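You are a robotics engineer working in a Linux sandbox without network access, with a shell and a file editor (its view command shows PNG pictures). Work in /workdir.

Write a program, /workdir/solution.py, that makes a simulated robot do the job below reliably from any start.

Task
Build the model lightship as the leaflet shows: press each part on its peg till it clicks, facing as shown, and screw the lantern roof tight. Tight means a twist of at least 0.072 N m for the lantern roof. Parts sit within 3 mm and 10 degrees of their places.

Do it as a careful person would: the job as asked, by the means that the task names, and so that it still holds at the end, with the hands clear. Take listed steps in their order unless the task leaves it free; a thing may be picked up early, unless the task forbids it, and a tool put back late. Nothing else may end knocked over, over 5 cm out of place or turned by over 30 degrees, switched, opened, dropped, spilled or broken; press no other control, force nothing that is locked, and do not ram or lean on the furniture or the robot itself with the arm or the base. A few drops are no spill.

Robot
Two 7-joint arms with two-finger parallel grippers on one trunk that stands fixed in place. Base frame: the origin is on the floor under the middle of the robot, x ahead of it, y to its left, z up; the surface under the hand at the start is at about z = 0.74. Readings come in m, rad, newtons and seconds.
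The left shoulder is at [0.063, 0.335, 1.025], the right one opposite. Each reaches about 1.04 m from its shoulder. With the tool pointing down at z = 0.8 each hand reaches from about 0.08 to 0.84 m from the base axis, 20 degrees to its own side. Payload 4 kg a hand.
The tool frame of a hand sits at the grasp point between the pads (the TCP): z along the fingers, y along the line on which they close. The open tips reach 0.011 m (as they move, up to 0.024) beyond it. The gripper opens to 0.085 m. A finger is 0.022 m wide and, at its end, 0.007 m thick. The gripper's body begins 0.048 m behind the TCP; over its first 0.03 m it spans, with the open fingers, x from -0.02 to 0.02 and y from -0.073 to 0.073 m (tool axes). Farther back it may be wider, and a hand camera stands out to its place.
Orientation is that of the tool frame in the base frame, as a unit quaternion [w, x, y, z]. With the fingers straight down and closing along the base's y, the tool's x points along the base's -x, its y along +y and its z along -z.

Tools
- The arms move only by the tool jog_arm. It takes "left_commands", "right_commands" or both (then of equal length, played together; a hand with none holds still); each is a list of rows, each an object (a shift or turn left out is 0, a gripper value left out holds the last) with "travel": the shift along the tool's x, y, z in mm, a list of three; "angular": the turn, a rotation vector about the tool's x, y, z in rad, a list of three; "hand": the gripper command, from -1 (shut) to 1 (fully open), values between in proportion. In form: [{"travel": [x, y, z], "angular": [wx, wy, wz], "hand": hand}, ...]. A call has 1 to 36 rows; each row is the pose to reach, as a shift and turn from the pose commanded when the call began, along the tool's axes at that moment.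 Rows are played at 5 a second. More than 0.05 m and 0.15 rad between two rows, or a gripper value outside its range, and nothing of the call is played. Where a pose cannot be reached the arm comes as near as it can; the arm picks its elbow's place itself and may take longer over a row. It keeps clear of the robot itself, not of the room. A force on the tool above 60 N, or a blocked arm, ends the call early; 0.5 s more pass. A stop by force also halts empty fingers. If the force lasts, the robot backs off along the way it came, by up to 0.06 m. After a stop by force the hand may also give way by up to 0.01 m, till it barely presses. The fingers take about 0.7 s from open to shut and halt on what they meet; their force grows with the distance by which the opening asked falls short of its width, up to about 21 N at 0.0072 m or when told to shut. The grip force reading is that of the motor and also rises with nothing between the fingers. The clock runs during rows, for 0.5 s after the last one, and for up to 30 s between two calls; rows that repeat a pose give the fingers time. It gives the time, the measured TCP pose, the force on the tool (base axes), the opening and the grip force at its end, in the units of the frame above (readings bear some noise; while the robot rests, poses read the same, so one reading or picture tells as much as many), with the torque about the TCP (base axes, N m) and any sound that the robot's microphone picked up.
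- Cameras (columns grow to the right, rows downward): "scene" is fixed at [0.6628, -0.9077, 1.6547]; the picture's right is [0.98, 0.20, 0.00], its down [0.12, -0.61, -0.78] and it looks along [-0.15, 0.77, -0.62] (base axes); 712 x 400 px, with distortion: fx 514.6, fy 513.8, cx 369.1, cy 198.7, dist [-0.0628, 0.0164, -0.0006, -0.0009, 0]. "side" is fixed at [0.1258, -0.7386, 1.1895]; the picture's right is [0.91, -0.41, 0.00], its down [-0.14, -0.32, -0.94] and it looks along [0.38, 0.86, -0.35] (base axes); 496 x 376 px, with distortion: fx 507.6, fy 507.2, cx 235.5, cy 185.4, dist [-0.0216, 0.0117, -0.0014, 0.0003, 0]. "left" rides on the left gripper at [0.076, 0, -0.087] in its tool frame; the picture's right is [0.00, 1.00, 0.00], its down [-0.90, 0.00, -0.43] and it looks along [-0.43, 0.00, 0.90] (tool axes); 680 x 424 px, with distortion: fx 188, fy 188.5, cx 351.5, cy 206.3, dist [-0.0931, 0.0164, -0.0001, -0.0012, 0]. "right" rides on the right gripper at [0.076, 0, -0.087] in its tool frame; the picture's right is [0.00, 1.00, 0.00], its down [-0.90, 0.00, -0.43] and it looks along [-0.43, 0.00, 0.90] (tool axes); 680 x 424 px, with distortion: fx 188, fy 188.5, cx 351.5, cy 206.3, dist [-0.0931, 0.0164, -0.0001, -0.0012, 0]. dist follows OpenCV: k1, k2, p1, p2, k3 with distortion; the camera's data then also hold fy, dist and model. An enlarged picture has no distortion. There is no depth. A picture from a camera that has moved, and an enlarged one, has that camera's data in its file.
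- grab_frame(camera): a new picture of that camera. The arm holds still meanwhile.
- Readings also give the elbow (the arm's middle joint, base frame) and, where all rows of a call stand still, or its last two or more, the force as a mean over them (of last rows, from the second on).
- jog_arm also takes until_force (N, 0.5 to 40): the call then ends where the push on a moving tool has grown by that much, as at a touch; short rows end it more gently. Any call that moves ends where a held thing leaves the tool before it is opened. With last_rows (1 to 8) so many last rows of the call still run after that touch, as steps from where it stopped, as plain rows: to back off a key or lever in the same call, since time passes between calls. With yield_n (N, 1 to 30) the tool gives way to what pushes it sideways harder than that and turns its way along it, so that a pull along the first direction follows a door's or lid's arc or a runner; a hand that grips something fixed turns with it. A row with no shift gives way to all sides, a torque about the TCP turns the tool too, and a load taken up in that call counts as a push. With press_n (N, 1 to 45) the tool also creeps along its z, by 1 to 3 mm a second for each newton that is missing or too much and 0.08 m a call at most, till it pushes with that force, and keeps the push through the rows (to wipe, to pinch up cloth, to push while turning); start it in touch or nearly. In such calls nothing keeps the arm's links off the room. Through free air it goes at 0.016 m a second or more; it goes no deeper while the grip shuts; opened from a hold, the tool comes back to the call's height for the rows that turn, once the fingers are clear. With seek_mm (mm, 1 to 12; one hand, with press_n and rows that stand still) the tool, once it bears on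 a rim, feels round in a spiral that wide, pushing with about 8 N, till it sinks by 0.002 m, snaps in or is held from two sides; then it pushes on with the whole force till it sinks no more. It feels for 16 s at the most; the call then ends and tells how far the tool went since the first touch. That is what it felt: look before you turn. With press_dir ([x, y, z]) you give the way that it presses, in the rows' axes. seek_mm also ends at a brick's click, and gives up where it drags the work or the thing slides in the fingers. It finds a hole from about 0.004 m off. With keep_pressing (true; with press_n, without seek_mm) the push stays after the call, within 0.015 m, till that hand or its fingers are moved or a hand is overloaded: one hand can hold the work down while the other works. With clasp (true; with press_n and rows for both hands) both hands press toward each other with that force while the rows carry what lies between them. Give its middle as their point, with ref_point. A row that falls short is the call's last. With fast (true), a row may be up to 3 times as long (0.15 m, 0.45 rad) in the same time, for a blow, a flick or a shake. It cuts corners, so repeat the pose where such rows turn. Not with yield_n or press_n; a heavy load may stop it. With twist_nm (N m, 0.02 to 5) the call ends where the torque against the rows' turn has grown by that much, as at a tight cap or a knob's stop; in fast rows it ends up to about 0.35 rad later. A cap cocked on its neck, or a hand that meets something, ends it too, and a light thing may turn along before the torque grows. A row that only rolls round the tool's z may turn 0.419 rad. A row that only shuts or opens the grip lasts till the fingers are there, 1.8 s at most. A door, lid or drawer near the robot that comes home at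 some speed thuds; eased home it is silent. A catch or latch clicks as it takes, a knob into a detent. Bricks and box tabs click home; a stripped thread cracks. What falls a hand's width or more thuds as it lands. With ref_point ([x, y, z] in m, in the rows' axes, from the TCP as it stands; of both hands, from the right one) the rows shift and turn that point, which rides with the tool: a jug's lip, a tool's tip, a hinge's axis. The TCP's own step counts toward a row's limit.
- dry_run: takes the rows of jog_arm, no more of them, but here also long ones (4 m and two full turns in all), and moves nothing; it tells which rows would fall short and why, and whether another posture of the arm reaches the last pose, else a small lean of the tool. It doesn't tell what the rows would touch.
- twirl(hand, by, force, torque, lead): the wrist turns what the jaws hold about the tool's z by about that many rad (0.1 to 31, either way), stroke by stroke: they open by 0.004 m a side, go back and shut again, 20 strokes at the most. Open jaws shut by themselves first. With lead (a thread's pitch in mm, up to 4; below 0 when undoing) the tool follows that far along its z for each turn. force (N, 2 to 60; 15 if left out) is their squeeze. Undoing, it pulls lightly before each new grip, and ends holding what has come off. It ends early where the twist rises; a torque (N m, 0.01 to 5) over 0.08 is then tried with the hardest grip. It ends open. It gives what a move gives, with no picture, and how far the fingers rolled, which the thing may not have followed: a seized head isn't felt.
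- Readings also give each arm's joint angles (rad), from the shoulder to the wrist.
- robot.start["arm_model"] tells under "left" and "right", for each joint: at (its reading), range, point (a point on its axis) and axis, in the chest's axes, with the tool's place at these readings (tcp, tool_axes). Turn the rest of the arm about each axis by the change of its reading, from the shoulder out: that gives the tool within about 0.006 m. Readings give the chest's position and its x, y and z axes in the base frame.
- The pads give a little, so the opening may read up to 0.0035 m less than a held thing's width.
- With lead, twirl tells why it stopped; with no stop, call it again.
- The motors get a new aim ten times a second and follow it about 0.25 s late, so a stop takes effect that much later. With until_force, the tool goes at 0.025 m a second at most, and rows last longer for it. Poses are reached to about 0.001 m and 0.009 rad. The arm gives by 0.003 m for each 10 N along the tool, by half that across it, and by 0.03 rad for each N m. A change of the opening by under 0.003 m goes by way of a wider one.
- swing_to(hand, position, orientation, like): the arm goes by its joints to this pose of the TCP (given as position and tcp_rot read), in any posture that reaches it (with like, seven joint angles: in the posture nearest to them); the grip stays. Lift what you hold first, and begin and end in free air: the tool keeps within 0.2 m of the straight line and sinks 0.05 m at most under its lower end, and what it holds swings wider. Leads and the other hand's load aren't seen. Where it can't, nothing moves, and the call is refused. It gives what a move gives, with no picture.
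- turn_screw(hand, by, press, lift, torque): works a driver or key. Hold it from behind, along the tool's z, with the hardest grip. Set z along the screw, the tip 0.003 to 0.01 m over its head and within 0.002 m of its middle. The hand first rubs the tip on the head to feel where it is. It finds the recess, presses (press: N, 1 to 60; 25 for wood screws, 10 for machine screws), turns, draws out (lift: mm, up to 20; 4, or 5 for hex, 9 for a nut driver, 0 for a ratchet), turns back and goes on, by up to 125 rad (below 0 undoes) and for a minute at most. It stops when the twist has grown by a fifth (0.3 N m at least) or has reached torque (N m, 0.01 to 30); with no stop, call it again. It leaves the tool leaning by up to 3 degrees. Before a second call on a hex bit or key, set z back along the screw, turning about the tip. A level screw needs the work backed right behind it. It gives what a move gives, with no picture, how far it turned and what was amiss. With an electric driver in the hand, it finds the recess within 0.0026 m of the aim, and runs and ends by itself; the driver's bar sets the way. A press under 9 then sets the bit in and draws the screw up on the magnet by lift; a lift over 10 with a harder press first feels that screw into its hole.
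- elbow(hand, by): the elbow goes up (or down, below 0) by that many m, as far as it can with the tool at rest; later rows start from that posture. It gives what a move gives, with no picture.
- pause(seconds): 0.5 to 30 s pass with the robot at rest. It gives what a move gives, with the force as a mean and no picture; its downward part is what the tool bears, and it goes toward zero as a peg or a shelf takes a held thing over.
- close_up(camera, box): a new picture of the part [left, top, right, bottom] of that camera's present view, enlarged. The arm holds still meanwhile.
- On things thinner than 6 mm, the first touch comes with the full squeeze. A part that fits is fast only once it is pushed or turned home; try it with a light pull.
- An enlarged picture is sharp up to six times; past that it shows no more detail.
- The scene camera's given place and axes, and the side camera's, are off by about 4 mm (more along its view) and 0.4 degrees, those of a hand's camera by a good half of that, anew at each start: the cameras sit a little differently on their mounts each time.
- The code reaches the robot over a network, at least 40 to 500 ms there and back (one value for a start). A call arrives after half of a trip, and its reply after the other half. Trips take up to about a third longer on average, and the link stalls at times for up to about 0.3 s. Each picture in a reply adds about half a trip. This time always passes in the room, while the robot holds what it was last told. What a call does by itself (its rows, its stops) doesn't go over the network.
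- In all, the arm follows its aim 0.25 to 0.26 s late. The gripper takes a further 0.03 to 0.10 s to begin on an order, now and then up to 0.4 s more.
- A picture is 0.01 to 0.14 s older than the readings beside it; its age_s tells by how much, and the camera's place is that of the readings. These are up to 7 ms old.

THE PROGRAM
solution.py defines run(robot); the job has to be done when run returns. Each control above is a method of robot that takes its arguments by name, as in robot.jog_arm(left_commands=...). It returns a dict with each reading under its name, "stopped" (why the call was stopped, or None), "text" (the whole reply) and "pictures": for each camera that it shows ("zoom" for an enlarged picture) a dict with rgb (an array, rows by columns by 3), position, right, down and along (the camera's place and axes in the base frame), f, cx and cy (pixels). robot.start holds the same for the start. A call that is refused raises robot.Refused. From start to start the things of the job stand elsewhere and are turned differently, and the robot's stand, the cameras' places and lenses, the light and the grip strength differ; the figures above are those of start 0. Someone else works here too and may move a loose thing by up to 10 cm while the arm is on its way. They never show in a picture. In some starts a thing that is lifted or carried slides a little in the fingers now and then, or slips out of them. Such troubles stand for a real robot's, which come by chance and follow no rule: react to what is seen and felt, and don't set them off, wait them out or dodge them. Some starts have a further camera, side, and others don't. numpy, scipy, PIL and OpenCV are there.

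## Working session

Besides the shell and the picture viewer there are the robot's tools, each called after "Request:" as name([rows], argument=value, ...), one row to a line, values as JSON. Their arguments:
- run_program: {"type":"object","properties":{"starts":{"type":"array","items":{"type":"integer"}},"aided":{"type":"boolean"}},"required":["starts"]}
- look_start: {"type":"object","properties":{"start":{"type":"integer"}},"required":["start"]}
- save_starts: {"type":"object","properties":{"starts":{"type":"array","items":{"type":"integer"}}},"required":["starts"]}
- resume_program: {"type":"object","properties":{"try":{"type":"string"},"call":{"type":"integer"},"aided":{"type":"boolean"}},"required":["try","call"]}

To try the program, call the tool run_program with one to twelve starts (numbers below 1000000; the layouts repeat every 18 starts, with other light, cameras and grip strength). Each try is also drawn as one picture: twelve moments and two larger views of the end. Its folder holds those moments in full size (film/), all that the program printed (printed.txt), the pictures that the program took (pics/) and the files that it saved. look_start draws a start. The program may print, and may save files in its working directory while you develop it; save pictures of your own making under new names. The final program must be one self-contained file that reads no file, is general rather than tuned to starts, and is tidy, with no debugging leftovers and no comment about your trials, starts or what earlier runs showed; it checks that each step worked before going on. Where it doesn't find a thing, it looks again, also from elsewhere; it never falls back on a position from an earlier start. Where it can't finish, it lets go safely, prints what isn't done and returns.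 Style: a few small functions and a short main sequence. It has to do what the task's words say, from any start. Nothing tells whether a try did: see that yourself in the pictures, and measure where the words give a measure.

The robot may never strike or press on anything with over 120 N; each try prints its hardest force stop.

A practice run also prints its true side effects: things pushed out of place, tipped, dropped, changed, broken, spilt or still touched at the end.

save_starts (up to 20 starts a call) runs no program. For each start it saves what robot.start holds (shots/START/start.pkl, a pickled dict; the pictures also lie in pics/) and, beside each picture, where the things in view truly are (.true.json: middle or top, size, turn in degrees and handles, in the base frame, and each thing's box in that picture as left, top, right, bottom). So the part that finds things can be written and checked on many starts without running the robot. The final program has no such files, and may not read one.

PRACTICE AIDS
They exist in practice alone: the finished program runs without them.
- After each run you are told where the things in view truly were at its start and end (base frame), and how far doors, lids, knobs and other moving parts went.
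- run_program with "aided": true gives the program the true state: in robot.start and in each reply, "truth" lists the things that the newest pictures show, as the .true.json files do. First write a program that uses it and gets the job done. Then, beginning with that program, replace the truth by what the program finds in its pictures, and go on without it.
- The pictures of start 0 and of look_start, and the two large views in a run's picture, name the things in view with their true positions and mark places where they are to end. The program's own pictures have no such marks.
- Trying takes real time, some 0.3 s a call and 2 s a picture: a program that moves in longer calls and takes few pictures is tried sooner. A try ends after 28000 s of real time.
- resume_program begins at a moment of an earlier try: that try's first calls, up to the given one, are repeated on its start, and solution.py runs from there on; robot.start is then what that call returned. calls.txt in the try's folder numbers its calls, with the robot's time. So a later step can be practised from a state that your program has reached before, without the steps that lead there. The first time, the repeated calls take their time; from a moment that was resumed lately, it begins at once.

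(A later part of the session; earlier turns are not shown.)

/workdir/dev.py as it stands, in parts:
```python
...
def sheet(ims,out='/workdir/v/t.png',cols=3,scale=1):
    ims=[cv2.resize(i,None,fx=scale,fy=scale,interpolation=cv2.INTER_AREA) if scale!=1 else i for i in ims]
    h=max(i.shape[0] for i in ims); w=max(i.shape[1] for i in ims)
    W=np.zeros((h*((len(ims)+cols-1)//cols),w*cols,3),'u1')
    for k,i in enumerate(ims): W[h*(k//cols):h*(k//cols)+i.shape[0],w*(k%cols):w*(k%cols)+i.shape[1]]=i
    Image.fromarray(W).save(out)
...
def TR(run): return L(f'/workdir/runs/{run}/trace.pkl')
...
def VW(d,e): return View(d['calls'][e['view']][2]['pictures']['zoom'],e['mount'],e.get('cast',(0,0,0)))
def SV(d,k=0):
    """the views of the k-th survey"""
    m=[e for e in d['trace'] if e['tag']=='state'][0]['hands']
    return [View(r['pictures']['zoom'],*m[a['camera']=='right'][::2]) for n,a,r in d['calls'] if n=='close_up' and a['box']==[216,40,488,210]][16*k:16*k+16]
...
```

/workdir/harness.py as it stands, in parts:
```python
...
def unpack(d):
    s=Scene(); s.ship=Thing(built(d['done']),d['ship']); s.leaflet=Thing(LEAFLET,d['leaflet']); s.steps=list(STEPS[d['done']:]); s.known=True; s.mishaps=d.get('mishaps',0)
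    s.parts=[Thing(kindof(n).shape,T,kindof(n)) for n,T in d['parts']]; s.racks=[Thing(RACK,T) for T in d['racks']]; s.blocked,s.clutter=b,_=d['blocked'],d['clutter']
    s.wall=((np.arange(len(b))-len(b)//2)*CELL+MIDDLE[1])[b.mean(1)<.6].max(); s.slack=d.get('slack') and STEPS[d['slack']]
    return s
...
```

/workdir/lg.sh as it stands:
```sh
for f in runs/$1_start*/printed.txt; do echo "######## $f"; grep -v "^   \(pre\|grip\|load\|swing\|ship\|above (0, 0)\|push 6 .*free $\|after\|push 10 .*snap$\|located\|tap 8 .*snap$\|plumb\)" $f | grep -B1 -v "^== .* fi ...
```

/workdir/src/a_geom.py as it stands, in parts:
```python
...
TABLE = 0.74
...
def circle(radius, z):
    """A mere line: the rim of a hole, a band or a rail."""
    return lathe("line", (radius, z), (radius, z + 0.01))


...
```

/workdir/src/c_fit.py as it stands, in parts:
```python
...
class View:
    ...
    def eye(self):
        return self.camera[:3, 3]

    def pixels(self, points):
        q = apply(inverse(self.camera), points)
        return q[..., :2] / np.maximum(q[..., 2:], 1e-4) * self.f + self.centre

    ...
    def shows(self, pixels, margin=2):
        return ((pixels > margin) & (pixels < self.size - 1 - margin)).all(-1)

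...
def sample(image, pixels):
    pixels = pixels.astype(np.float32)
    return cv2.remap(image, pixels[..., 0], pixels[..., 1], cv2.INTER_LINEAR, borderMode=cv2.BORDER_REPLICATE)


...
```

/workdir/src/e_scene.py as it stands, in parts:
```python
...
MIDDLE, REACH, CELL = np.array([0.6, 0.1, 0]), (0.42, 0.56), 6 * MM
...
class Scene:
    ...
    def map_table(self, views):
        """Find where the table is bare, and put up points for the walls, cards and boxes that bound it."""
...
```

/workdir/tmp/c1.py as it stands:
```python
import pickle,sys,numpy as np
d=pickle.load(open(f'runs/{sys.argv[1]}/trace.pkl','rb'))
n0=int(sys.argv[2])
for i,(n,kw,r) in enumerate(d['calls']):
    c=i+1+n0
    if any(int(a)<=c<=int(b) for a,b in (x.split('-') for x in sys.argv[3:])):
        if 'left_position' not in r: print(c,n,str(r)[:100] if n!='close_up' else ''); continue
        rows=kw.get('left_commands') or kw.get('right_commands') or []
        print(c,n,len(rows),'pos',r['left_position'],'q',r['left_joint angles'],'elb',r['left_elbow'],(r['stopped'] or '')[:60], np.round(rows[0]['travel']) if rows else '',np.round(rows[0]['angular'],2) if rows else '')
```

Request:
run_program(starts=[62,63,64,65])

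```text
start 62: the program ran to its end; ended at 1356 s after 650 calls; force stops 0; side effects: none; picture: runs/025_start62/film.png
truly, at the start (base frame, m): lightship hull middle [0.543, 0.003, 0.771], turned -93.0 degrees; railed gallery middle [0.693, -0.281, 0.746], turned 2.0 degrees; beacon lens middle [0.43, -0.092, 0.749], turned 4.0 degrees; lantern sleeve middle [0.289, -0.117, 0.753], turned -51.0 degrees; deckhouse middle [0.383, 0.128, 0.755], turned 68.0 degrees; windlass middle [0.459, 0.245, 0.75], turned -135.0 degrees; lifeboat middle [0.599, 0.254, 0.747], turned 48.0 degrees; lifeboat middle [0.416, 0.359, 0.747], turned 11.0 degrees; ventilator middle [0.347, -0.04, 0.757], turned 113.0 degrees; ventilator middle [0.435, 0.202, 0.757], turned 83.0 degrees; wheelhouse middle [0.432, -0.026, 0.751], turned -170.0 degrees; ship funnel middle [0.364, 0.049, 0.761], turned -39.0 degrees; fog horn middle [0.613, 0.314, 0.757], turned 26.0 degrees; light tower middle [0.329, 0.221, 0.793], turned -100.0 degrees; lantern roof middle [0.308, 0.149, 0.752], turned 146.0 degrees; mast middle [0.493, -0.24, 0.8], turned -90.0 degrees
truly, at the end (base frame, m): lightship hull middle [0.543, 0.003, 0.771], turned -93.0 degrees; railed gallery middle [0.542, -0.022, 0.866], turned 12.0 degrees; beacon lens middle [0.542, -0.022, 0.877], turned -29.0 degrees; lantern sleeve middle [0.542, -0.022, 0.877], turned -69.0 degrees; deckhouse middle [0.546, 0.058, 0.805], turned -94.0 degrees; windlass middle [0.535, -0.145, 0.8], turned -92.0 degrees; lifeboat middle [0.53, 0.132, 0.798], turned -93.0 degrees; lifeboat middle [0.57, 0.13, 0.798], turned -93.0 degrees; ventilator middle [0.559, -0.07, 0.807], turned -93.0 degrees; ventilator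 middle [0.519, -0.068, 0.807], turned -92.0 degrees; wheelhouse middle [0.544, 0.032, 0.823], turned 87.0 degrees; ship funnel middle [0.546, 0.062, 0.833], turned -86.0 degrees; fog horn middle [0.548, 0.092, 0.83], turned -93.0 degrees; light tower middle [0.542, -0.022, 0.844], turned -104.0 degrees; lantern roof middle [0.541, -0.022, 0.902], turned 133.0 degrees; mast middle [0.537, -0.109, 0.844], turned -77.0 degrees
8.9]
   ship d [-0.2 1.4] like 0.52 peg [-0.6 -0.1 -0.0] sup 0.20
   above (0, 0) [0.3 0.1 7.4] F [-0.2, -0.5, -0.5]  
   push 6 [0.6 -0.3 2.4] F [-1.5, 0.8, 0.4]  
   plumb tilt 0.2 strain 0.58 [0.571, 0.792, -0.122, 1.112, 0.093, 1.239, -0.051]
   twirl z [171.0] M [-0.03, 0.01, -0.01] {'stopped': None, 'fingers rolled': 15.708, 'strokes': 6}
   twirl z [170.7] M [0.0, 0.02, -0.02] {'stopped': 'the twist at the wrist rose to the torque asked for', 'fingers rolled': 3.159, 'strokes': 4}
   after like 0.78 dz [-0.1] 0.79
== 14 buoy call 576 t 1208.4 real 2112 right final cost 0.3 tilt 0.0 w [18.0 32.0] head 30.0 26.8 at [398.9 -146.1]
   pre 0.62 d [-0.8 -0.2] -0.0
   grip [17.8] off [-0.9 0.2 -0.2] F [-0.4, 0.0, -0.1]
   load d [-0.2 -0.0 0.0] [-0.0 -0.2 0.0] like 0.54 open [17.8]
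   load d [0.1 0.0 -0.0] [-0.1 -0.0 -0.0] like 0.41 open [17.8]
   ship d [0.4 -1.3] like 0.59 peg [-0.4 -0.1 0.0] sup 0.28
   above (0, 0) [0.2 -0.2 8.4] F [0.6, 0.0, -0.1]  
   push 6 [0.2 0.5 3.0] F [0.8, 0.3, 0.3] free 
   push 10 [-0.0 -0.1 0.3] F [0.1, -0.3, -0.6]  snap
   after like 0.29 dz [1.2] 0.32
== 15 mast call 602 t 1260.1 real 2185 right final cost 3.0 tilt 8.0 w [12.0 26.0] head 15.0 56.9 at [557.6 -240.8]
   pre 0.52 0.05 d [-0.4 -0.3] -0.0
   grip [11.6] off [0.3 -0.9 -0.1] F [-0.4, -0.2, 0.1]
   load d [-0.4 -0.1 0.0] [2.5 -1.0 0.0] like 0.46 open [11.6]
   swing d [0.2 0.2 -0.0] -0.2 like 0.42
   load d [0.1 0.2 0.0] [3.0 -0.9 -0.0] like 0.41 open [11.6]
   ship d [-0.0 0.4] like 0.63 peg [-0.1 -0.1 -0.0] sup 0.57
   above (0, 0) [0.2 0.0 14.1] F [-1.3, -0.2, -0.7]  
   push 6 [-0.6 0.1 6.3] F [-0.5, 0.2, 0.0] free 
   push 10 [-0.7 -0.2 -0.2] F [0.3, -0.7, 0.7]  snap
   after like 0.44 dz [1.1] 0.48
== 16 mast call 624 t 1304.8 real 2245 right final cost 0.0 tilt 0.0 w [12.0 26.0] head 15.0 27.0 at [493.5 -241.1]
   pre 0.56 0.16 d [-0.6 0.3] -0.0
   grip [11.8] off [0.3 0.3 0.0] F [-0.2, -0.1, 0.0]
   load d [-0.3 -0.1 0.0] [-3.8 -1.4 0.0] like 0.51 open [11.8]
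   swing d [0.2 -0.1 -0.0] -0.3 like 0.50
   load d [0.1 -0.1 0.0] [-1.3 -1.1 -0.0] like 0.49 open [11.8]
   ship d [-0.6 0.6] like 0.44 peg [-0.7 -0.6 0.0] sup 0.57
   above (0, 0) [-0.3 0.0 13.3] F [0.6, 0.7, -0.1]  
   push 6 [0.0 0.1 7.1] F [-0.5, -0.8, 0.5] free 
   push 10 [-0.0 0.1 -0.0] F [-2.0, -0.6, 9.4] free snap
   after like 0.56 dz [0.5] 0.61
calls 650 t 1356.1 real 2309 cpu 519 {'jog_arm': 1108, 'close_up': 221, 'pause': 93, 'twirl': 166, 'swing_to': 36, 'elbow': 1} max elbow y 0.3682

start 63: the program ran to its end; ended at 413 s after 203 calls; force stops 0; side effects: ls windlass is still touched; picture: runs/025_start63/film.png
truly, at the start (base frame, m): lightship hull middle [0.583, 0.006, 0.771], turned -94.0 degrees; railed gallery middle [0.377, 0.12, 0.746], turned 178.0 degrees; beacon lens middle [0.422, -0.307, 0.749], turned -157.0 degrees; lantern sleeve middle [0.468, 0.062, 0.753], turned -173.0 degrees; deckhouse middle [0.484, 0.418, 0.755], turned 144.0 degrees; windlass middle [0.416, 0.224, 0.75], turned 56.0 degrees; lifeboat middle [0.45, 0.158, 0.747], turned -165.0 degrees; lifeboat middle [0.514, 0.331, 0.747], turned -158.0 degrees; ventilator middle [0.459, -0.168, 0.757], turned -7.0 degrees; ventilator middle [0.337, 0.32, 0.757], turned -54.0 degrees; wheelhouse middle [0.429, 0.272, 0.751], turned -172.0 degrees; ship funnel middle [0.346, 0.258, 0.761], turned -57.0 degrees; fog horn middle [0.461, 0.34, 0.757], turned -107.0 degrees; light tower middle [0.426, 0.007, 0.793], turned -150.0 degrees; lantern roof middle [0.463, -0.059, 0.752], turned 136.0 degrees; mast middle [0.543, -0.24, 0.8], turned -90.0 degrees
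truly, at the end (base frame, m): lightship hull middle [0.583, 0.006, 0.771], turned -94.0 degrees; railed gallery middle [0.377, 0.12, 0.746], turned 178.0 degrees; beacon lens middle [0.422, -0.307, 0.749], turned -157.0 degrees; lantern sleeve middle [0.468, 0.062, 0.753], turned -173.0 degrees; deckhouse middle [0.484, 0.418, 0.755], turned 144.0 degrees; windlass middle [0.488, 0.127, 0.748], turned -133.0 degrees; lifeboat middle [0.45, 0.158, 0.747], turned -164.0 degrees; lifeboat middle [0.514, 0.331, 0.747], turned -158.0 degrees; ventilator middle [0.459, -0.168, 0.757], turned -7.0 degrees; ventilator middle [0.337, 0.32, 0.757], turned -54.0 degrees; wheelhouse middle [0.429, 0.272, 0.751], turned -172.0 degrees; ship funnel middle [0.346, 0.258, 0.761], turned -57.0 degrees; fog horn middle [0.461, 0.34, 0.757], turned -107.0 degrees; light tower middle [0.426, 0.007, 0.793], turned -150.0 degrees; lantern roof middle [0.463, -0.059, 0.752], turned 136.0 degrees; mast middle [0.543, -0.24, 0.8], turned -90.0 degrees
   located 0.64
   scene ship [583.7 4.7] -94.0 wall 0.478 missing [] fallen [] t 55.7 real 333
== 0 windlass call 42 t 55.7 real 335 left final cost 7.2 tilt 8.0 w [16.0 23.0] head -34.0 176.0 at [416.1 223.6]
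   pre 0.45 d [-0.4 0.5] 0.3
   grip [15.8] off [0.0 -0.3 0.4] F [0.2, 0.6, 0.3]
   load d [0.0 -0.4 -0.0] [0.0 -0.1 28.3] like 0.47 open [15.8]
   ! 55 jog_arm stopped in row 8 (left hand): the held thing left the tool; the commanded pose is now the measured one {'heard': 'thud'}
the windlass slipped out of the fingers
   located 0.66
   finds 0.26 windlass [492.3 129.5 740.0] 0.22 ('windlass', 0) [493.9 131.2 740.0] 0.12 ('windlass', 1) [492.8 127.9 740.0]
   scene ship [583.7 4.6] -94.0 wall 0.478 missing [] fallen [] t 156.4 real 596
== 0 windlass call 97 t 156.4 real 597 right final cost 3.0 tilt 0.0 w [16.0 30.0] head 136.3 -4.0 at [492.3 129.5]
   pre 0.20 0.17(90) 0.14(90) 0.14(112) d [-2.1 1.1] 0.9
   grip [20.2] off [0.4 0.1 0.5] F [0.4, 0.4, 0.4]
the fingers missed the windlass
   located 0.64
   finds 0.29 windlass [490.4 127.3 740.0] 0.21 ('windlass', 0) [489.1 125.9 740.0] 0.13 ('windlass', 1) [488.7 128.4 740.0]
   scene ship [583.7 4.7] -94.0 wall 0.478 missing [] fallen [] t 262.1 real 838
== 0 windlass call 147 t 262.1 real 838 left final cost 3.2 tilt 8.0 w [16.0 30.0] head -41.1 -4.0 at [490.4 127.3]
   pre 0.27 0.17(90) 0.17(112) 0.04(90) d [-1.5 0.5] -3.1
   grip [20.5] off [-0.4 0.1 -0.2] F [-0.7, -0.2, 0.4]
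the fingers missed the windlass
   located 0.66
   finds 0.27 windlass [488.2 125.3 740.0] 0.22 ('windlass', 0) [489.8 126.7 740.0] 0.13 ('windlass', 1) [488.6 124.0 740.0]
   scene ship [583.8 4.7] -94.0 wall 0.478 missing [] fallen [] t 360.4 real 1134
== 0 windlass call 196 t 360.4 real 1134 right final cost 3.2 tilt 0.0 w [16.0 30.0] head -42.7 -4.0 at [488.2 125.3]
   pre 0.22 0.18(90) 0.15(112) 0.09(90) d [-0.4 1.2] -1.6
   grip [20.4] off [0.2 0.4 -0.8] F [-0.1, 0.7, 0.3]
the fingers missed the windlass
halted
calls 203 t 412.7 real 1187 cpu 633 {'jog_arm': 263, 'close_up': 113, 'pause': 5, 'twirl': 0, 'swing_to': 26, 'elbow': 0} max elbow y 0.3619

start 64: the program ran to its end; ended at 970 s after 529 calls; force stops 0; side effects: none; picture: runs/025_start64/film.png
truly, at the start (base frame, m): lightship hull middle [0.471, 0.099, 0.771], turned -90.0 degrees; railed gallery middle [0.343, -0.103, 0.746], turned -27.0 degrees; beacon lens middle [0.353, -0.174, 0.749], turned 73.0 degrees; lantern sleeve middle [0.34, 0.205, 0.753], turned -22.0 degrees; deckhouse middle [0.558, 0.381, 0.755], turned 6.0 degrees; windlass middle [0.412, 0.449, 0.75], turned -88.0 degrees; lifeboat middle [0.254, -0.005, 0.747], turned 119.0 degrees; lifeboat middle [0.326, 0.35, 0.747], turned -69.0 degrees; ventilator middle [0.276, 0.06, 0.757], turned -95.0 degrees; ventilator middle [0.241, 0.41, 0.757], turned -57.0 degrees; wheelhouse middle [0.261, 0.28, 0.751], turned -125.0 degrees; ship funnel middle [0.584, 0.213, 0.761], turned -99.0 degrees; fog horn middle [0.467, 0.348, 0.757], turned 135.0 degrees; light tower middle [0.352, 0.106, 0.793], turned -115.0 degrees; lantern roof middle [0.3, -0.177, 0.752], turned -104.0 degrees; mast middle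 [0.443, -0.19, 0.8], turned -90.0 degrees
truly, at the end (base frame, m): lightship hull middle [0.471, 0.098, 0.771], turned -90.0 degrees; railed gallery middle [0.471, 0.073, 0.866], turned 2.0 degrees; beacon lens middle [0.471, 0.074, 0.877], turned 88.0 degrees; lantern sleeve middle [0.471, 0.074, 0.877], turned -24.0 degrees; deckhouse middle [0.471, 0.153, 0.805], turned -90.0 degrees; windlass middle [0.472, -0.05, 0.8], turned -90.0 degrees; lifeboat middle [0.491, 0.226, 0.798], turned 91.0 degrees; lifeboat middle [0.451, 0.226, 0.798], turned -90.0 degrees; ventilator middle [0.492, 0.026, 0.807], turned -88.0 degrees; ventilator middle [0.452, 0.026, 0.807], turned -89.0 degrees; wheelhouse middle [0.471, 0.127, 0.823], turned 93.0 degrees; ship funnel middle [0.471, 0.157, 0.833], turned -145.0 degrees; fog horn middle [0.471, 0.187, 0.83], turned -89.0 degrees; light tower middle [0.471, 0.073, 0.844], turned -101.0 degrees; lantern roof middle [0.471, 0.073, 0.902], turned -99.0 degrees; mast middle [0.472, -0.014, 0.844], turned -59.0 degrees
  
   plumb tilt 0.4 strain 0.80 [0.62, 0.768, -0.314, 1.21, 0.239, 1.199, -0.148]
   twirl z [166.7] M [0.0, 0.01, 0.02] {'stopped': None, 'fingers rolled': 15.882, 'strokes': 6}
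   twirl z [167.6] M [-0.01, -0.02, 0.0] {'stopped': 'the twist at the wrist rose to the torque asked for', 'fingers rolled': 2.985, 'strokes': 4}
   after like 0.78 dz [-1.2] 0.79
== 14 buoy call 439 t 813.1 real 1443 left final cost 2.1 tilt 0.0 w [18.0 32.0] head -45.0 30.3 at [258.4 124.8]
   pre 0.63 d [0.1 0.3] 0.0
   grip [17.5] off [-0.6 -0.5 -0.8] F [0.0, 0.5, -0.3]
   load d [-0.0 -0.5 -0.0] [-0.1 0.1 -0.0] like 0.55 open [17.5]
   load d [-0.0 0.0 -0.0] [0.0 0.1 -0.0] like 0.34 open [17.5]
   ship d [-0.0 -0.4] like 0.61 peg [-0.5 0.2 -0.0] sup 0.41
   above (0, 0) [-0.1 -0.2 8.0] F [0.1, -0.1, -1.4]  
   push 6 [-0.3 -0.1 2.8] F [0.1, -0.5, 0.3] free 
   push 10 [0.1 0.1 0.3] F [0.9, 0.6, 1.1]  snap
   after like 0.38 dz [1.3] 0.49
== 15 mast call 470 t 866.4 real 1525 left final cost 2.1 tilt 0.0 w [12.0 26.0] head -45.0 -14.6 at [507.5 -189.9]
   pre 0.60 0.05 d [-0.5 -0.1] 0.0
   grip [11.5] off [0.4 -0.7 0.5] F [-0.3, 0.3, -1.0]
   load d [0.0 -0.2 -0.0] [2.0 -0.4 -0.0] like 0.49 open [11.5]
   ! 482 jog_arm  {'left hand out of reach, approached as far as the arm can': 'row 4 (row 4: joint 4 at its end (1 is at the shoulder); short by 0.01 m and 0.0 rad)'}
   swing d [-0.1 0.0 -0.0] -0.1 like 0.48
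   load d [-0.2 0.0 -0.0] [0.6 -0.3 0.0] like 0.48 open [11.5]
   ship d [1.5 0.6] like 0.52 peg [-0.1 -0.2 0.0] sup 0.46
   above (0, 0) [0.6 0.4 13.6] F [-0.5, -0.9, 0.7]  
   push 6 [-0.7 -0.4 6.2] F [1.1, 0.5, -0.2] free 
   push 10 [-0.3 -0.2 -0.2] F [0.5, -0.3, -0.5]  snap
   after like 0.62 dz [0.2] 0.62
== 16 mast call 496 t 916.7 real 1607 right final cost 0.1 tilt 0.0 w [12.0 26.0] head 15.0 45.2 at [443.4 -190.0]
   pre 0.59 0.06 d [-0.3 -0.2] -0.0
   grip [11.6] off [0.0 -0.3 -0.1] F [0.2, -0.7, -0.5]
   load d [-0.0 -0.0 -0.0] [2.0 -0.5 -0.0] like 0.55 open [11.6]
   swing d [0.3 -0.0 -0.0] -0.2 like 0.47
   load d [0.2 -0.0 0.0] [0.3 -1.1 -0.0] like 0.48 open [11.6]
   ship d [0.0 0.4] like 0.44 peg [-0.4 -0.4 -0.0] sup 0.59
   above (0, 0) [1.1 0.6 13.2] F [-0.2, -0.6, 0.2]  
   push 6 [-0.7 0.2 6.5] F [0.5, -0.2, -0.1] free 
   push 10 [-0.2 -0.1 -0.1] F [0.1, 0.2, 8.0] free snap
   after like 0.61 dz [-0.2] 0.58
calls 529 t 969.7 real 1687 cpu 236 {'jog_arm': 865, 'close_up': 133, 'pause': 83, 'twirl': 195, 'swing_to': 20, 'elbow': 0} max elbow y 0.3787

start 65: the program ran to its end; ended at 1173 s after 625 calls; force stops 0; side effects: none; picture: runs/025_start65/film.png
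truly, at the start (base frame, m): lightship hull middle [0.499, 0.02, 0.771], turned -92.0 degrees; railed gallery middle [0.343, 0.203, 0.746], turned 93.0 degrees; beacon lens middle [0.258, -0.258, 0.749], turned -127.0 degrees; lantern sleeve middle [0.379, -0.321, 0.753], turned -105.0 degrees; deckhouse middle [0.322, 0.36, 0.755], turned 140.0 degrees; windlass middle [0.487, 0.351, 0.75], turned -123.0 degrees; lifeboat middle [0.288, -0.129, 0.747], turned 78.0 degrees; lifeboat middle [0.266, -0.028, 0.747], turned -126.0 degrees; ventilator middle [0.331, -0.197, 0.757], turned 160.0 degrees; ventilator middle [0.554, 0.282, 0.757], turned -13.0 degrees; wheelhouse middle [0.327, 0.003, 0.751], turned -35.0 degrees; ship funnel middle [0.391, 0.036, 0.761], turned 162.0 degrees; fog horn middle [0.556, 0.352, 0.757], turned -62.0 degrees; light tower middle [0.337, -0.087, 0.793], turned -110.0 degrees; lantern roof middle [0.288, -0.205, 0.752], turned -75.0 degrees; mast middle [0.443, -0.24, 0.8], turned -90.0 degrees
truly, at the end (base frame, m): lightship hull middle [0.499, 0.02, 0.771], turned -92.0 degrees; railed gallery middle [0.498, -0.004, 0.866], turned 90.0 degrees; beacon lens middle [0.498, -0.005, 0.877], turned -126.0 degrees; lantern sleeve middle [0.498, -0.005, 0.877], turned -63.0 degrees; deckhouse middle [0.501, 0.075, 0.805], turned -93.0 degrees; windlass middle [0.493, -0.127, 0.8], turned -92.0 degrees; lifeboat middle [0.484, 0.149, 0.798], turned 88.0 degrees; lifeboat middle [0.524, 0.148, 0.798], turned -92.0 degrees; ventilator middle [0.476, -0.051, 0.807], turned -90.0 degrees; ventilator middle [0.516, -0.053, 0.807], turned -93.0 degrees; wheelhouse middle [0.5, 0.049, 0.823], turned -93.0 degrees; ship funnel middle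 [0.501, 0.079, 0.833], turned 115.0 degrees; fog horn middle [0.503, 0.109, 0.83], turned -93.0 degrees; light tower middle [0.498, -0.004, 0.844], turned -112.0 degrees; lantern roof middle [0.498, -0.004, 0.902], turned -70.0 degrees; mast middle [0.506, 0.188, 0.844], turned -29.0 degrees
  twirl z [169.0] M [-0.02, 0.03, -0.04] {'stopped': 'the twist at the wrist rose to the torque asked for', 'fingers rolled': 2.513, 'strokes': 3}
   after like 0.74 dz [0.2] 0.73
== 14 buoy call 518 t 980.8 real 1916 right final cost 1.0 tilt 0.0 w [18.0 32.0] head 60.0 12.8 at [349.4 75.0]
   pre 0.59 d [-0.1 -0.6] -0.0
   grip [17.4] off [-0.3 0.0 0.4] F [0.4, 0.0, 0.3]
   load d [-0.2 -0.1 0.0] [0.0 -0.2 -0.0] like 0.52 open [17.4]
   load d [0.1 0.0 0.0] [-0.0 -0.1 -0.0] like 0.42 open [17.4]
   ship d [-1.0 1.1] like 0.60 peg [-0.4 -1.8 -0.0] sup 0.39
   above (0, 0) [0.3 -0.3 9.4] F [0.0, -0.3, 0.2]  
   push 6 [-0.4 0.4 2.5] F [1.8, -2.6, 0.4] free 
   push 10 [-0.3 0.1 0.0] F [0.7, -1.4, 1.2]  snap
   after like 0.39 dz [1.3] 0.44
== 15 mast call 545 t 1030.0 real 1993 right RELAY cost 4.3 tilt 0.0 w [12.0 26.0] head 15.0 45.0 at [442.2 -240.4]
   pre 0.58 0.05 d [-0.6 -0.1] -0.0
   grip [11.6] off [-0.1 -0.5 1.2] F [-0.2, 0.1, 0.4]
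   load d [-0.3 -0.3 0.0] [3.4 -0.8 -0.0] like 0.56 open [11.6]
   swing d [0.2 0.0 -0.0] -0.2 like 0.54
   down None [1.3 -0.8 0.0] F [0.2, -0.5, 0.8]  snap
== 15 mast call 565 t 1071.8 real 2049 left final cost 0.1 tilt 0.0 w [12.0 26.0] head -45.0 -17.3 at [351.2 10.4]
   pre 0.77 0.08 d [0.7 1.2] 0.0
   grip [11.7] off [0.7 -0.1 0.6] F [0.4, -0.3, 0.6]
   load d [0.3 -0.1 0.0] [2.6 -0.5 0.0] like 0.53 open [11.7]
   swing d [0.0 0.0 -0.0] -0.0 like 0.47
   load d [-0.0 0.0 -0.0] [0.8 -0.2 -0.0] like 0.47 open [11.7]
   ship d [0.6 0.6] like 0.50 peg [-0.1 -0.1 0.0] sup 0.53
   above (0, 0) [-0.7 0.1 13.4] F [-0.7, -0.5, 0.4]  
   push 6 [1.1 0.9 6.3] F [-0.3, 0.0, 0.0] free 
   push 10 [0.9 0.5 0.3] F [-0.9, 0.9, 0.0]  snap
   after like 0.60 dz [0.2] 0.60
== 16 mast call 595 t 1123.0 real 2121 right final cost 0.0 tilt 0.0 w [12.0 26.0] head 15.0 27.7 at [506.2 -240.6]
   pre 0.51 0.05 d [-0.5 0.2] -0.0
   grip [11.7] off [0.6 0.3 -0.8] F [0.4, 0.4, -0.5]
   load d [-0.2 -0.0 0.0] [-3.5 -1.2 0.0] like 0.52 open [11.7]
   swing d [0.0 -0.1 -0.0] -0.1 like 0.49
   load d [-0.0 -0.1 -0.0] [-1.8 -0.4 -0.0] like 0.49 open [11.7]
   ship d [-0.7 -0.0] like 0.46 peg [-0.4 -0.6 0.0] sup 0.63
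   above (0, 0) [0.2 0.2 13.5] F [-0.5, -0.2, 0.8]  
   push 6 [-0.4 -0.1 6.0] F [0.7, 0.1, -0.4] free 
   push 10 [-0.4 0.3 0.4] F [-0.6, -0.2, 0.6]  snap
   after like 0.58 dz [0.1] 0.58
calls 625 t 1172.8 real 2188 cpu 521 {'jog_arm': 1042, 'close_up': 170, 'pause': 104, 'twirl': 141, 'swing_to': 32, 'elbow': 0} max elbow y 0.3517
```

```bash
cd /workdir; bash lg.sh 025 200 | grep -v "twirl\|calls"
```

```text
######## runs/025_start62/printed.txt
   scene ship [543.3 2.3] -92.9 wall 0.478 missing [] fallen [] t 58.8 real 357
== 4 lifeboat call 143 t 285.1 real 627 left final cost 0.7 tilt 0.0 w [15.6 29.6] head 11.2 -93.3 at [416.1 359.1]
   tuck elbow y 0.303 -> 0.263 call 147
   push 6 [1.5 0.1 0.2] F [0.6, -1.9, -0.1] free snap
== 6 fog horn call 201 t 393.5 real 752 left final cost 5.1 tilt 8.0 w [18.5 32.5] head 117.4 -3.2 at [615.1 315.0]
   ! 206 elbow  {'left hand out of reach, approached as far as the arm can': 'row 1'}
== 10 railed gallery call 320 t 610.5 real 1030 right final cost 0.2 tilt 0.0 w [46.0 60.0] head -0.0 26.9 at [693.5 -282.5]
the fingers met something beside the railed gallery
   finds 0.63 railed gallery [693.4 -282.4 740.0] 0.53 ('railed gallery', 0) [693.4 -282.4 740.0]
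   scene ship [543.0 2.3] -92.9 wall 0.478 missing [] fallen [] t 683.5 real 1240
== 10 railed gallery call 372 t 683.5 real 1241 right final cost 0.2 tilt 0.0 w [46.0 60.0] head -0.0 27.1 at [693.4 -282.4]
the fingers met something beside the railed gallery
   finds 0.63 railed gallery [693.5 -282.4 740.0] 0.56 ('railed gallery', 0) [693.5 -282.4 740.0]
   scene ship [543.0 2.2] -92.9 wall 0.478 missing [] fallen [] t 785.2 real 1443
== 10 railed gallery call 420 t 785.2 real 1444 right final cost 1.7 tilt 0.0 w [46.0 60.0] head -0.0 27.1 at [693.5 -282.4]
the fingers met something beside the railed gallery
   finds 0.63 railed gallery [693.5 -282.5 740.0] 0.55 ('railed gallery', 0) [693.5 -282.6 740.0]
   scene ship [543.0 2.2] -92.9 wall 0.478 missing [] fallen [] t 887.2 real 1654
== 13 lantern roof call 545 t 1060.2 real 1879 left final cost 1.0 tilt 0.0 w [29.6 43.6] head -30.0 -33.0 at [307.9 148.3]
   push 6 [0.6 -0.3 2.4] F [-1.5, 0.8, 0.4]  
== 16 mast call 624 t 1304.8 real 2245 right final cost 0.0 tilt 0.0 w [12.0 26.0] head 15.0 27.0 at [493.5 -241.1]
######## runs/025_start63/printed.txt
   scene ship [583.7 4.7] -94.0 wall 0.478 missing [] fallen [] t 55.7 real 333
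== 0 windlass call 42 t 55.7 real 335 left final cost 7.2 tilt 8.0 w [16.0 23.0] head -34.0 176.0 at [416.1 223.6]
   ! 55 jog_arm stopped in row 8 (left hand): the held thing left the tool; the commanded pose is now the measured one {'heard': 'thud'}
the windlass slipped out of the fingers
   finds 0.26 windlass [492.3 129.5 740.0] 0.22 ('windlass', 0) [493.9 131.2 740.0] 0.12 ('windlass', 1) [492.8 127.9 740.0]
   scene ship [583.7 4.6] -94.0 wall 0.478 missing [] fallen [] t 156.4 real 596
== 0 windlass call 97 t 156.4 real 597 right final cost 3.0 tilt 0.0 w [16.0 30.0] head 136.3 -4.0 at [492.3 129.5]
the fingers missed the windlass
   finds 0.29 windlass [490.4 127.3 740.0] 0.21 ('windlass', 0) [489.1 125.9 740.0] 0.13 ('windlass', 1) [488.7 128.4 740.0]
   scene ship [583.7 4.7] -94.0 wall 0.478 missing [] fallen [] t 262.1 real 838
== 0 windlass call 147 t 262.1 real 838 left final cost 3.2 tilt 8.0 w [16.0 30.0] head -41.1 -4.0 at [490.4 127.3]
the fingers missed the windlass
   finds 0.27 windlass [488.2 125.3 740.0] 0.22 ('windlass', 0) [489.8 126.7 740.0] 0.13 ('windlass', 1) [488.6 124.0 740.0]
   scene ship [583.8 4.7] -94.0 wall 0.478 missing [] fallen [] t 360.4 real 1134
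== 0 windlass call 196 t 360.4 real 1134 right final cost 3.2 tilt 0.0 w [16.0 30.0] head -42.7 -4.0 at [488.2 125.3]
the fingers missed the windlass
halted
######## runs/025_start64/printed.txt
   scene ship [471.6 98.3] -89.8 wall 0.526 missing [] fallen [] t 53.0 real 367
== 3 ventilator call 116 t 209.7 real 552 left final cost 7.5 tilt 16.0 w [13.6 27.6] head 36.1 0.2 at [241.0 409.6]
no clear way 6.0
== 10 railed gallery call 313 t 527.8 real 945 left final cost 0.7 tilt 0.0 w [46.0 60.0] head -60.0 -29.7 at [343.3 -103.0]
   push 6 [-0.2 0.1 -0.2] F [-1.3, 0.2, 0.5]  
== 13 lantern roof call 405 t 668.0 real 1166 right final cost 2.1 tilt 0.0 w [29.6 43.6] head 30.0 45.3 at [300.2 -177.4]
   push 6 [0.8 -0.5 2.0] F [0.4, 1.0, 0.1]  
== 15 mast call 470 t 866.4 real 1525 left final cost 2.1 tilt 0.0 w [12.0 26.0] head -45.0 -14.6 at [507.5 -189.9]
   ! 482 jog_arm  {'left hand out of reach, approached as far as the arm can': 'row 4 (row 4: joint 4 at its end (1 is at the shoulder); short by 0.01 m and 0.0 rad)'}
== 16 mast call 496 t 916.7 real 1607 right final cost 0.1 tilt 0.0 w [12.0 26.0] head 15.0 45.2 at [443.4 -190.0]
######## runs/025_start65/printed.txt
   finds 0.15 lantern sleeve [377.5 -322.2 740.0] 0.11 lantern sleeve [697.2 -452.8 740.0]
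   scene ship [497.8 19.9] -92.3 wall 0.478 missing [] fallen [] t 53.3 real 365
== 6 fog horn call 208 t 358.6 real 739 left final cost 4.4 tilt 8.0 w [18.5 32.5] head 27.9 -2.3 at [556.5 350.0]
   tuck elbow y 0.307 -> 0.250 call 211
== 8 wheelhouse call 265 t 457.7 real 856 left final cost 0.5 tilt 0.0 w [34.0 48.0] head -35.1 -92.3 at [325.6 1.7]
   ! 276 jog_arm stopped in row 9 (left hand): the held thing left the tool; the commanded pose is now the measured one {'heard': 'thud'}
the wheelhouse slipped out of the fingers
   finds 0.86 wheelhouse [407.5 11.2 740.0] 0.15 ('wheelhouse', 1) [488.1 -117.1 790.0] 0.15 ('wheelhouse', 1) [181.0 459.9 740.0] 0.15 ('wheelhouse', 1) [508.7 134.1 790.0]
   finds 0.14 lantern sleeve [377.3 -322.5 740.0] 0.13 lantern sleeve [652.4 -321.0 740.0]
   scene ship [498.0 19.9] -92.3 wall 0.478 missing [] fallen [] t 523.8 real 1194
== 8 wheelhouse call 318 t 523.8 real 1233 left RELAY cost 18.6 tilt 0.0 w [41.9 55.9] head -12.4 -85.0 at [407.5 11.2]
   down None [0.5 -0.0 -0.4] F [0.1, -0.1, 0.6]  snapthud
== 9 light tower call 368 t 666.4 real 1417 right final cost 0.2 tilt 0.0 w [24.5 38.5] head 45.0 42.7 at [336.4 -87.6]
   tuck elbow y 0.243 -> 0.191 call 369
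== 13 lantern roof call 488 t 850.7 real 1716 right final cost 2.3 tilt 8.0 w [29.6 43.6] head 30.0 42.9 at [286.8 -205.8]
   push 6 [0.0 0.0 2.2] F [-0.9, 0.0, 0.5]  
== 14 buoy call 518 t 980.8 real 1916 right final cost 1.0 tilt 0.0 w [18.0 32.0] head 60.0 12.8 at [349.4 75.0]
== 15 mast call 545 t 1030.0 real 1993 right RELAY cost 4.3 tilt 0.0 w [12.0 26.0] head 15.0 45.0 at [442.2 -240.4]
   down None [1.3 -0.8 0.0] F [0.2, -0.5, 0.8]  snap
== 16 mast call 595 t 1123.0 real 2121 right final cost 0.0 tilt 0.0 w [12.0 26.0] head 15.0 27.7 at [506.2 -240.6]
```

```bash
cd /workdir && export OMP_NUM_THREADS=1 && sed -n '/^== 10/,/^== 11/p' runs/025_start62/printed.txt | cut -c1-170; sed -i "s/'left_position' not in r/S+'_position' not in r/; s/r\['left_/r[S+'_/g; s/^n0=int(sys.argv\[2\])/n0=int(sys.argv[2].strip('R')); S='right' if 'R' in sys.argv[2] else 'left'/; s/'elb',/'F',r[S+'_wrist_force'],'elb',/" tmp/c1.py; python tmp/c1.py 025_start62 0R 321-332 | cut -c1-260
cat > tmp/p1.py <<'E'
exec(open('dev.py').read())
ims=[]
for r,idx in(('025_start62',[10,13]),('025_start63',[1,2,3])):
    d=TR(r); P=[e for e in d['trace'] if e['tag']=='pre']
    for i in idx:
        e=P[i]; v=VW(d,e); ims.append(v.rgb)
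ims.append(d['calls'][[e for e in d['trace'] if e['tag']=='load'][0]['view']][2]['pictures']['zoom']['rgb'])
sheet(ims,cols=2)
E
python tmp/p1.py
```

```text
== 10 railed gallery call 320 t 610.5 real 1030 right final cost 0.2 tilt 0.0 w [46.0 60.0] head -0.0 26.9 at [693.5 -282.5]
   pre 0.55 d [-1.2 -0.2] 0.0
the fingers met something beside the railed gallery
   located 0.63
   finds 0.63 railed gallery [693.4 -282.4 740.0] 0.53 ('railed gallery', 0) [693.4 -282.4 740.0]
   scene ship [543.0 2.3] -92.9 wall 0.478 missing [] fallen [] t 683.5 real 1240
== 10 railed gallery call 372 t 683.5 real 1241 right final cost 0.2 tilt 0.0 w [46.0 60.0] head -0.0 27.1 at [693.4 -282.4]
   pre 0.53 0.37(180) d [-0.9 0.0] 0.0
the fingers met something beside the railed gallery
   located 0.61
   finds 0.63 railed gallery [693.5 -282.4 740.0] 0.56 ('railed gallery', 0) [693.5 -282.4 740.0]
   scene ship [543.0 2.2] -92.9 wall 0.478 missing [] fallen [] t 785.2 real 1443
== 10 railed gallery call 420 t 785.2 real 1444 right final cost 1.7 tilt 0.0 w [46.0 60.0] head -0.0 27.1 at [693.5 -282.4]
   pre 0.51 0.38(180) d [-0.9 0.0] 0.0
the fingers met something beside the railed gallery
   located 0.60
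   finds 0.63 railed gallery [693.5 -282.5 740.0] 0.55 ('railed gallery', 0) [693.5 -282.6 740.0]
   scene ship [543.0 2.2] -92.9 wall 0.478 missing [] fallen [] t 887.2 real 1654
== 10 railed gallery call 468 t 887.2 real 1654 right final cost 2.8 tilt 8.0 w [46.0 60.0] head 15.0 27.1 at [693.5 -282.5]
   pre 0.51 0.41(180) d [-1.0 -0.2] -0.0
   grip [44.8] off [0.8 0.5 0.7] F [-0.5, -1.3, 3.3]
   load d [-0.0 0.4 -0.0] [-0.1 -0.4 -0.0] like 0.43 open [44.8]
   load d [0.1 0.1 -0.0] [-0.1 -0.4 -0.0] like 0.52 open [44.8]
   ship d [-0.1 -1.4] like 0.54 peg [0.4 0.6 -0.0] sup 0.53
   above (0, 0) [-0.3 -0.1 37.8] F [-0.2, -0.4, 0.2]  
   push 6 [0.5 0.1 32.4] F [0.3, -0.3, 0.7] free 
   above (0, 0) [-0.1 0.3 8.0] F [0.6, 0.3, -0.4]  
   push 6 [-0.2 -0.0 0.1] F [0.0, -0.8, 2.3] free 
   after like 0.47 dz [-1.1] 0.61
== 11 beacon lens call 491 t 963.9 real 1750 right final cost 2.8 tilt 0.0 w [15.6 29.6] head 60.0 27.1 at [431.0 -92.8]
321 jog_arm 2 pos [0.36, -0.38, 1.08] q [0.012, -0.014, 0.18, 1.765, 0.003, 1.395, 0.164] F [0.0, 0.7, -0.4] elb [0.0544, -0.3371, 1.4462]  [  0.   0. -28.] [-0. -0. -0.]
322 jog_arm 11 pos [0.3601, -0.3798, 1.08] q [0.014, -0.014, 0.18, 1.765, 0.003, 1.395, 0.164] F [-0.6, 0.0, -0.6] elb [0.0544, -0.3371, 1.4462]  [-34. -21. -16.] [ 0.   -0.   -0.06]
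323 jog_arm 2 pos [0.36, -0.38, 1.08] q [0.012, -0.014, 0.18, 1.765, 0.003, 1.395, 0.164] F [0.9, 0.1, 0.3] elb [0.0544, -0.3371, 1.4462]  [ 0. -1.  1.] [ 0. -0.  0.]
324 swing_to 0 pos [0.36, -0.38, 1.08] q [0.012, -0.014, 0.18, 1.765, 0.003, 1.395, 0.164] F [-0.6, 0.1, 0.0] elb [0.0544, -0.3371, 1.4462]   
325 jog_arm 10 pos [0.6936, -0.2816, 0.92] q [0.119, 0.892, 0.119, 0.869, -0.094, 1.388, -0.028] F [0.9, 0.0, 0.1] elb [0.3884, -0.2983, 1.2889]  [ 37. -11.  18.] [ 0.  0. -0.]
326 jog_arm 21 pos [0.6938, -0.2824, 0.8183] q [0.12, 0.977, 0.11, 1.028, -0.098, 1.136, -0.019] F [0.4, -0.7, -0.7] elb [0.4093, -0.2952, 1.261]  [0. 0. 5.] [ 0.  0. -0.]
327 jog_arm 2 pos [0.6944, -0.2823, 0.8152] q [0.117, 0.986, 0.106, 1.018, -0.098, 1.143, -0.01] F [0.4, -0.5, 0.0] elb [0.4096, -0.295, 1.2556]  [-0.  0.  4.] [ 0. -0. -0.]
328 pause 0 pos [0.6943, -0.2822, 0.815] q [0.117, 0.986, 0.106, 1.018, -0.098, 1.143, -0.01] F [0.3, 0.0, -0.1] elb [0.4096, -0.295, 1.2556]   
329 close_up 
330 jog_arm 14 pos [0.6932, -0.2811, 0.7837] q [0.119, 1.025, 0.105, 1.044, -0.101, 1.082, -0.014] F [2.7, 1.0, -1.5] elb [0.4221, -0.295, 1.2406] stopped in row 10 (right hand): the force on the tool change [-0. -0.  4.] [-0.  0.  0.]
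331 jog_arm 1 pos [0.6929, -0.2818, 0.785] q [0.117, 1.021, 0.103, 1.047, -0.101, 1.08, -0.01] F [3.5, 0.7, 0.2] elb [0.4192, -0.2933, 1.2454]  [0. 0. 0.] [0. 0. 0.]
332 jog_arm 5 pos [0.6916, -0.2814, 0.8343] q [0.12, 0.956, 0.106, 1.019, -0.096, 1.171, -0.023] F [-1.1, 0.5, 1.0] elb [0.4019, -0.2916, 1.2663]  [ -0.  -0. -12.] [-0. -0.  0.]
```

View /workdir/v/t.png

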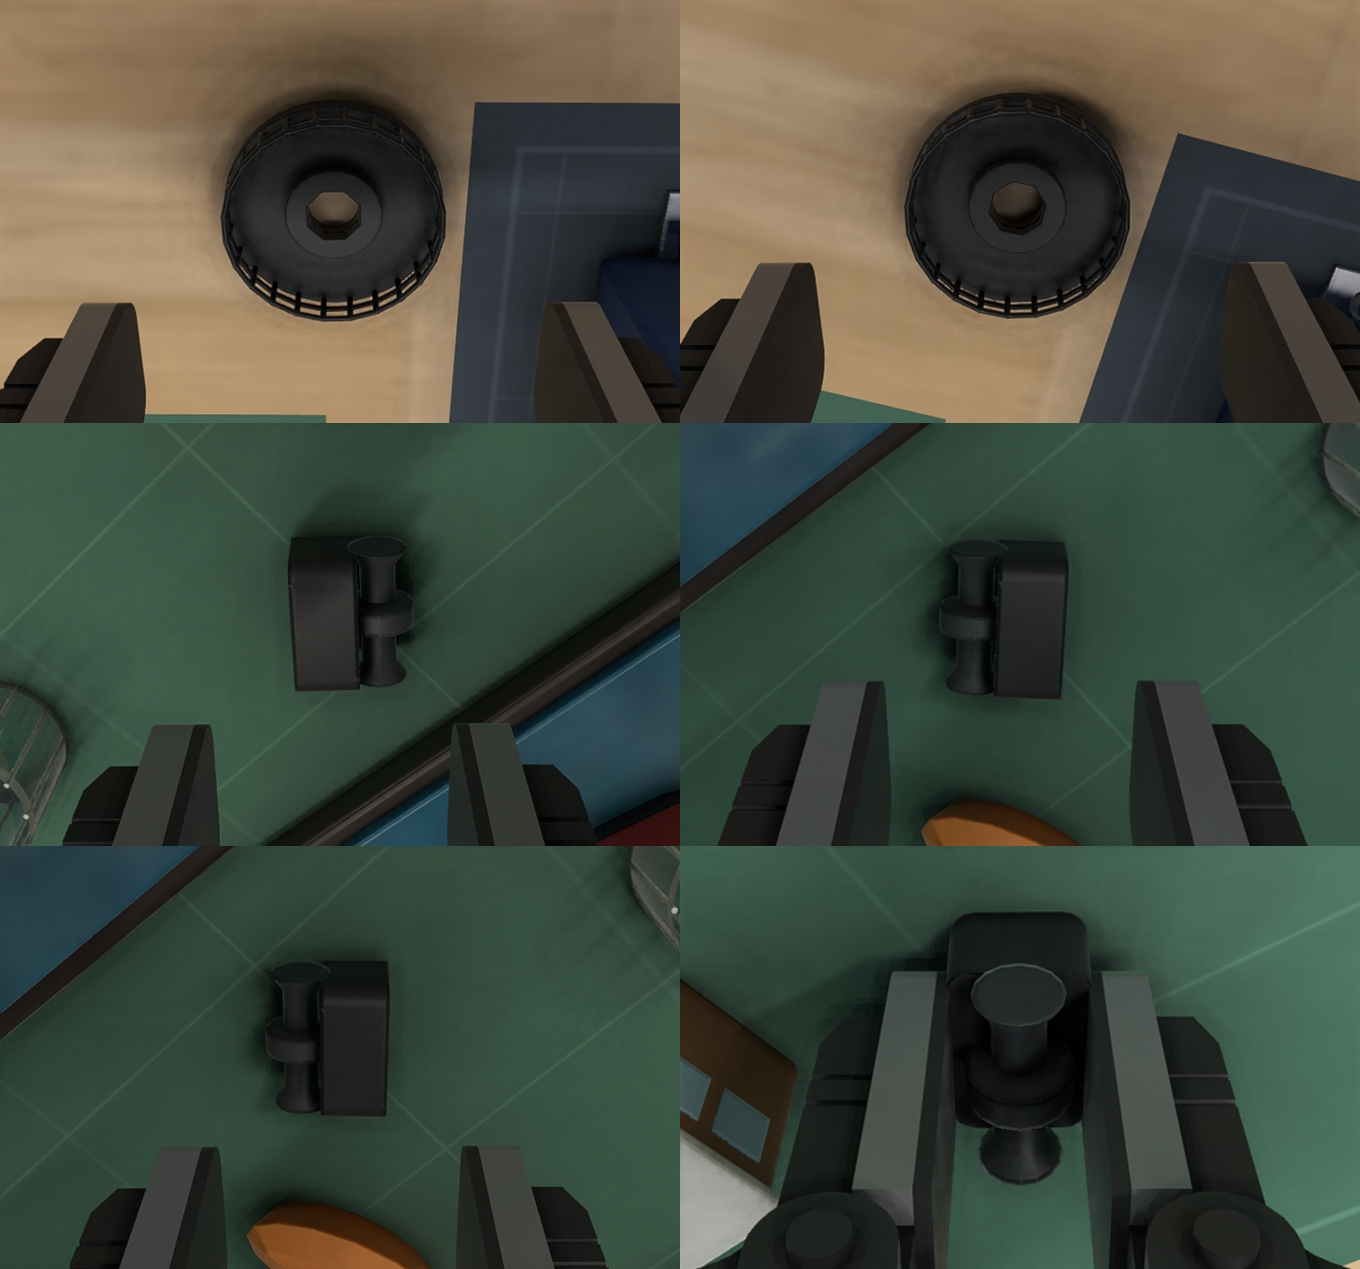

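```bash
cd /workdir && export OMP_NUM_THREADS=1 && cat > tmp/m1.py <<'E'
exec(open('dev.py').read())
ims=[]
for r in sys.argv[1:]:
    d=TR(r); st=[e for e in d['trace'] if e['tag']=='state'][0]; sc=unpack(st['scene']); views=SV(d)
    sc.map_table(views)
    S=.0015; best=np.full((747,561),9.); out=np.zeros((747,561,3),'u1')
    X,Y=np.meshgrid(np.arange(561)*S+MIDDLE[0]-.42,-np.arange(747)*S+MIDDLE[1]+.56); P=np.stack([X,Y,0*X+TABLE],-1)
    for v in views:
        px=v.pixels(P); dist=np.linalg.norm(P[...,:2]-v.eye[:2],axis=2)+9*~v.shows(px); m=dist<best; best[m]=dist[m]; out[m]=sample(v.rgb,px)[m]
    for p in sc.clutter[(np.abs(sc.clutter[:,2]-TABLE-.085)<.001)|(sc.clutter[:,2]>TABLE+.435)]: cv2.circle(out,(int((p[0]-X[0,0])/S),int((Y[0,0]-p[1])/S)),1,(255,0,255) if p[2]>1 else (255,255,0),-1)
    ims.append(out)
sheet(ims,cols=min(3,len(ims)),scale=.85)
E
python tmp/m1.py 025_start62 025_start65 024_start54 024_start58 024_start61 021_start42
```

```text
(no output)
```

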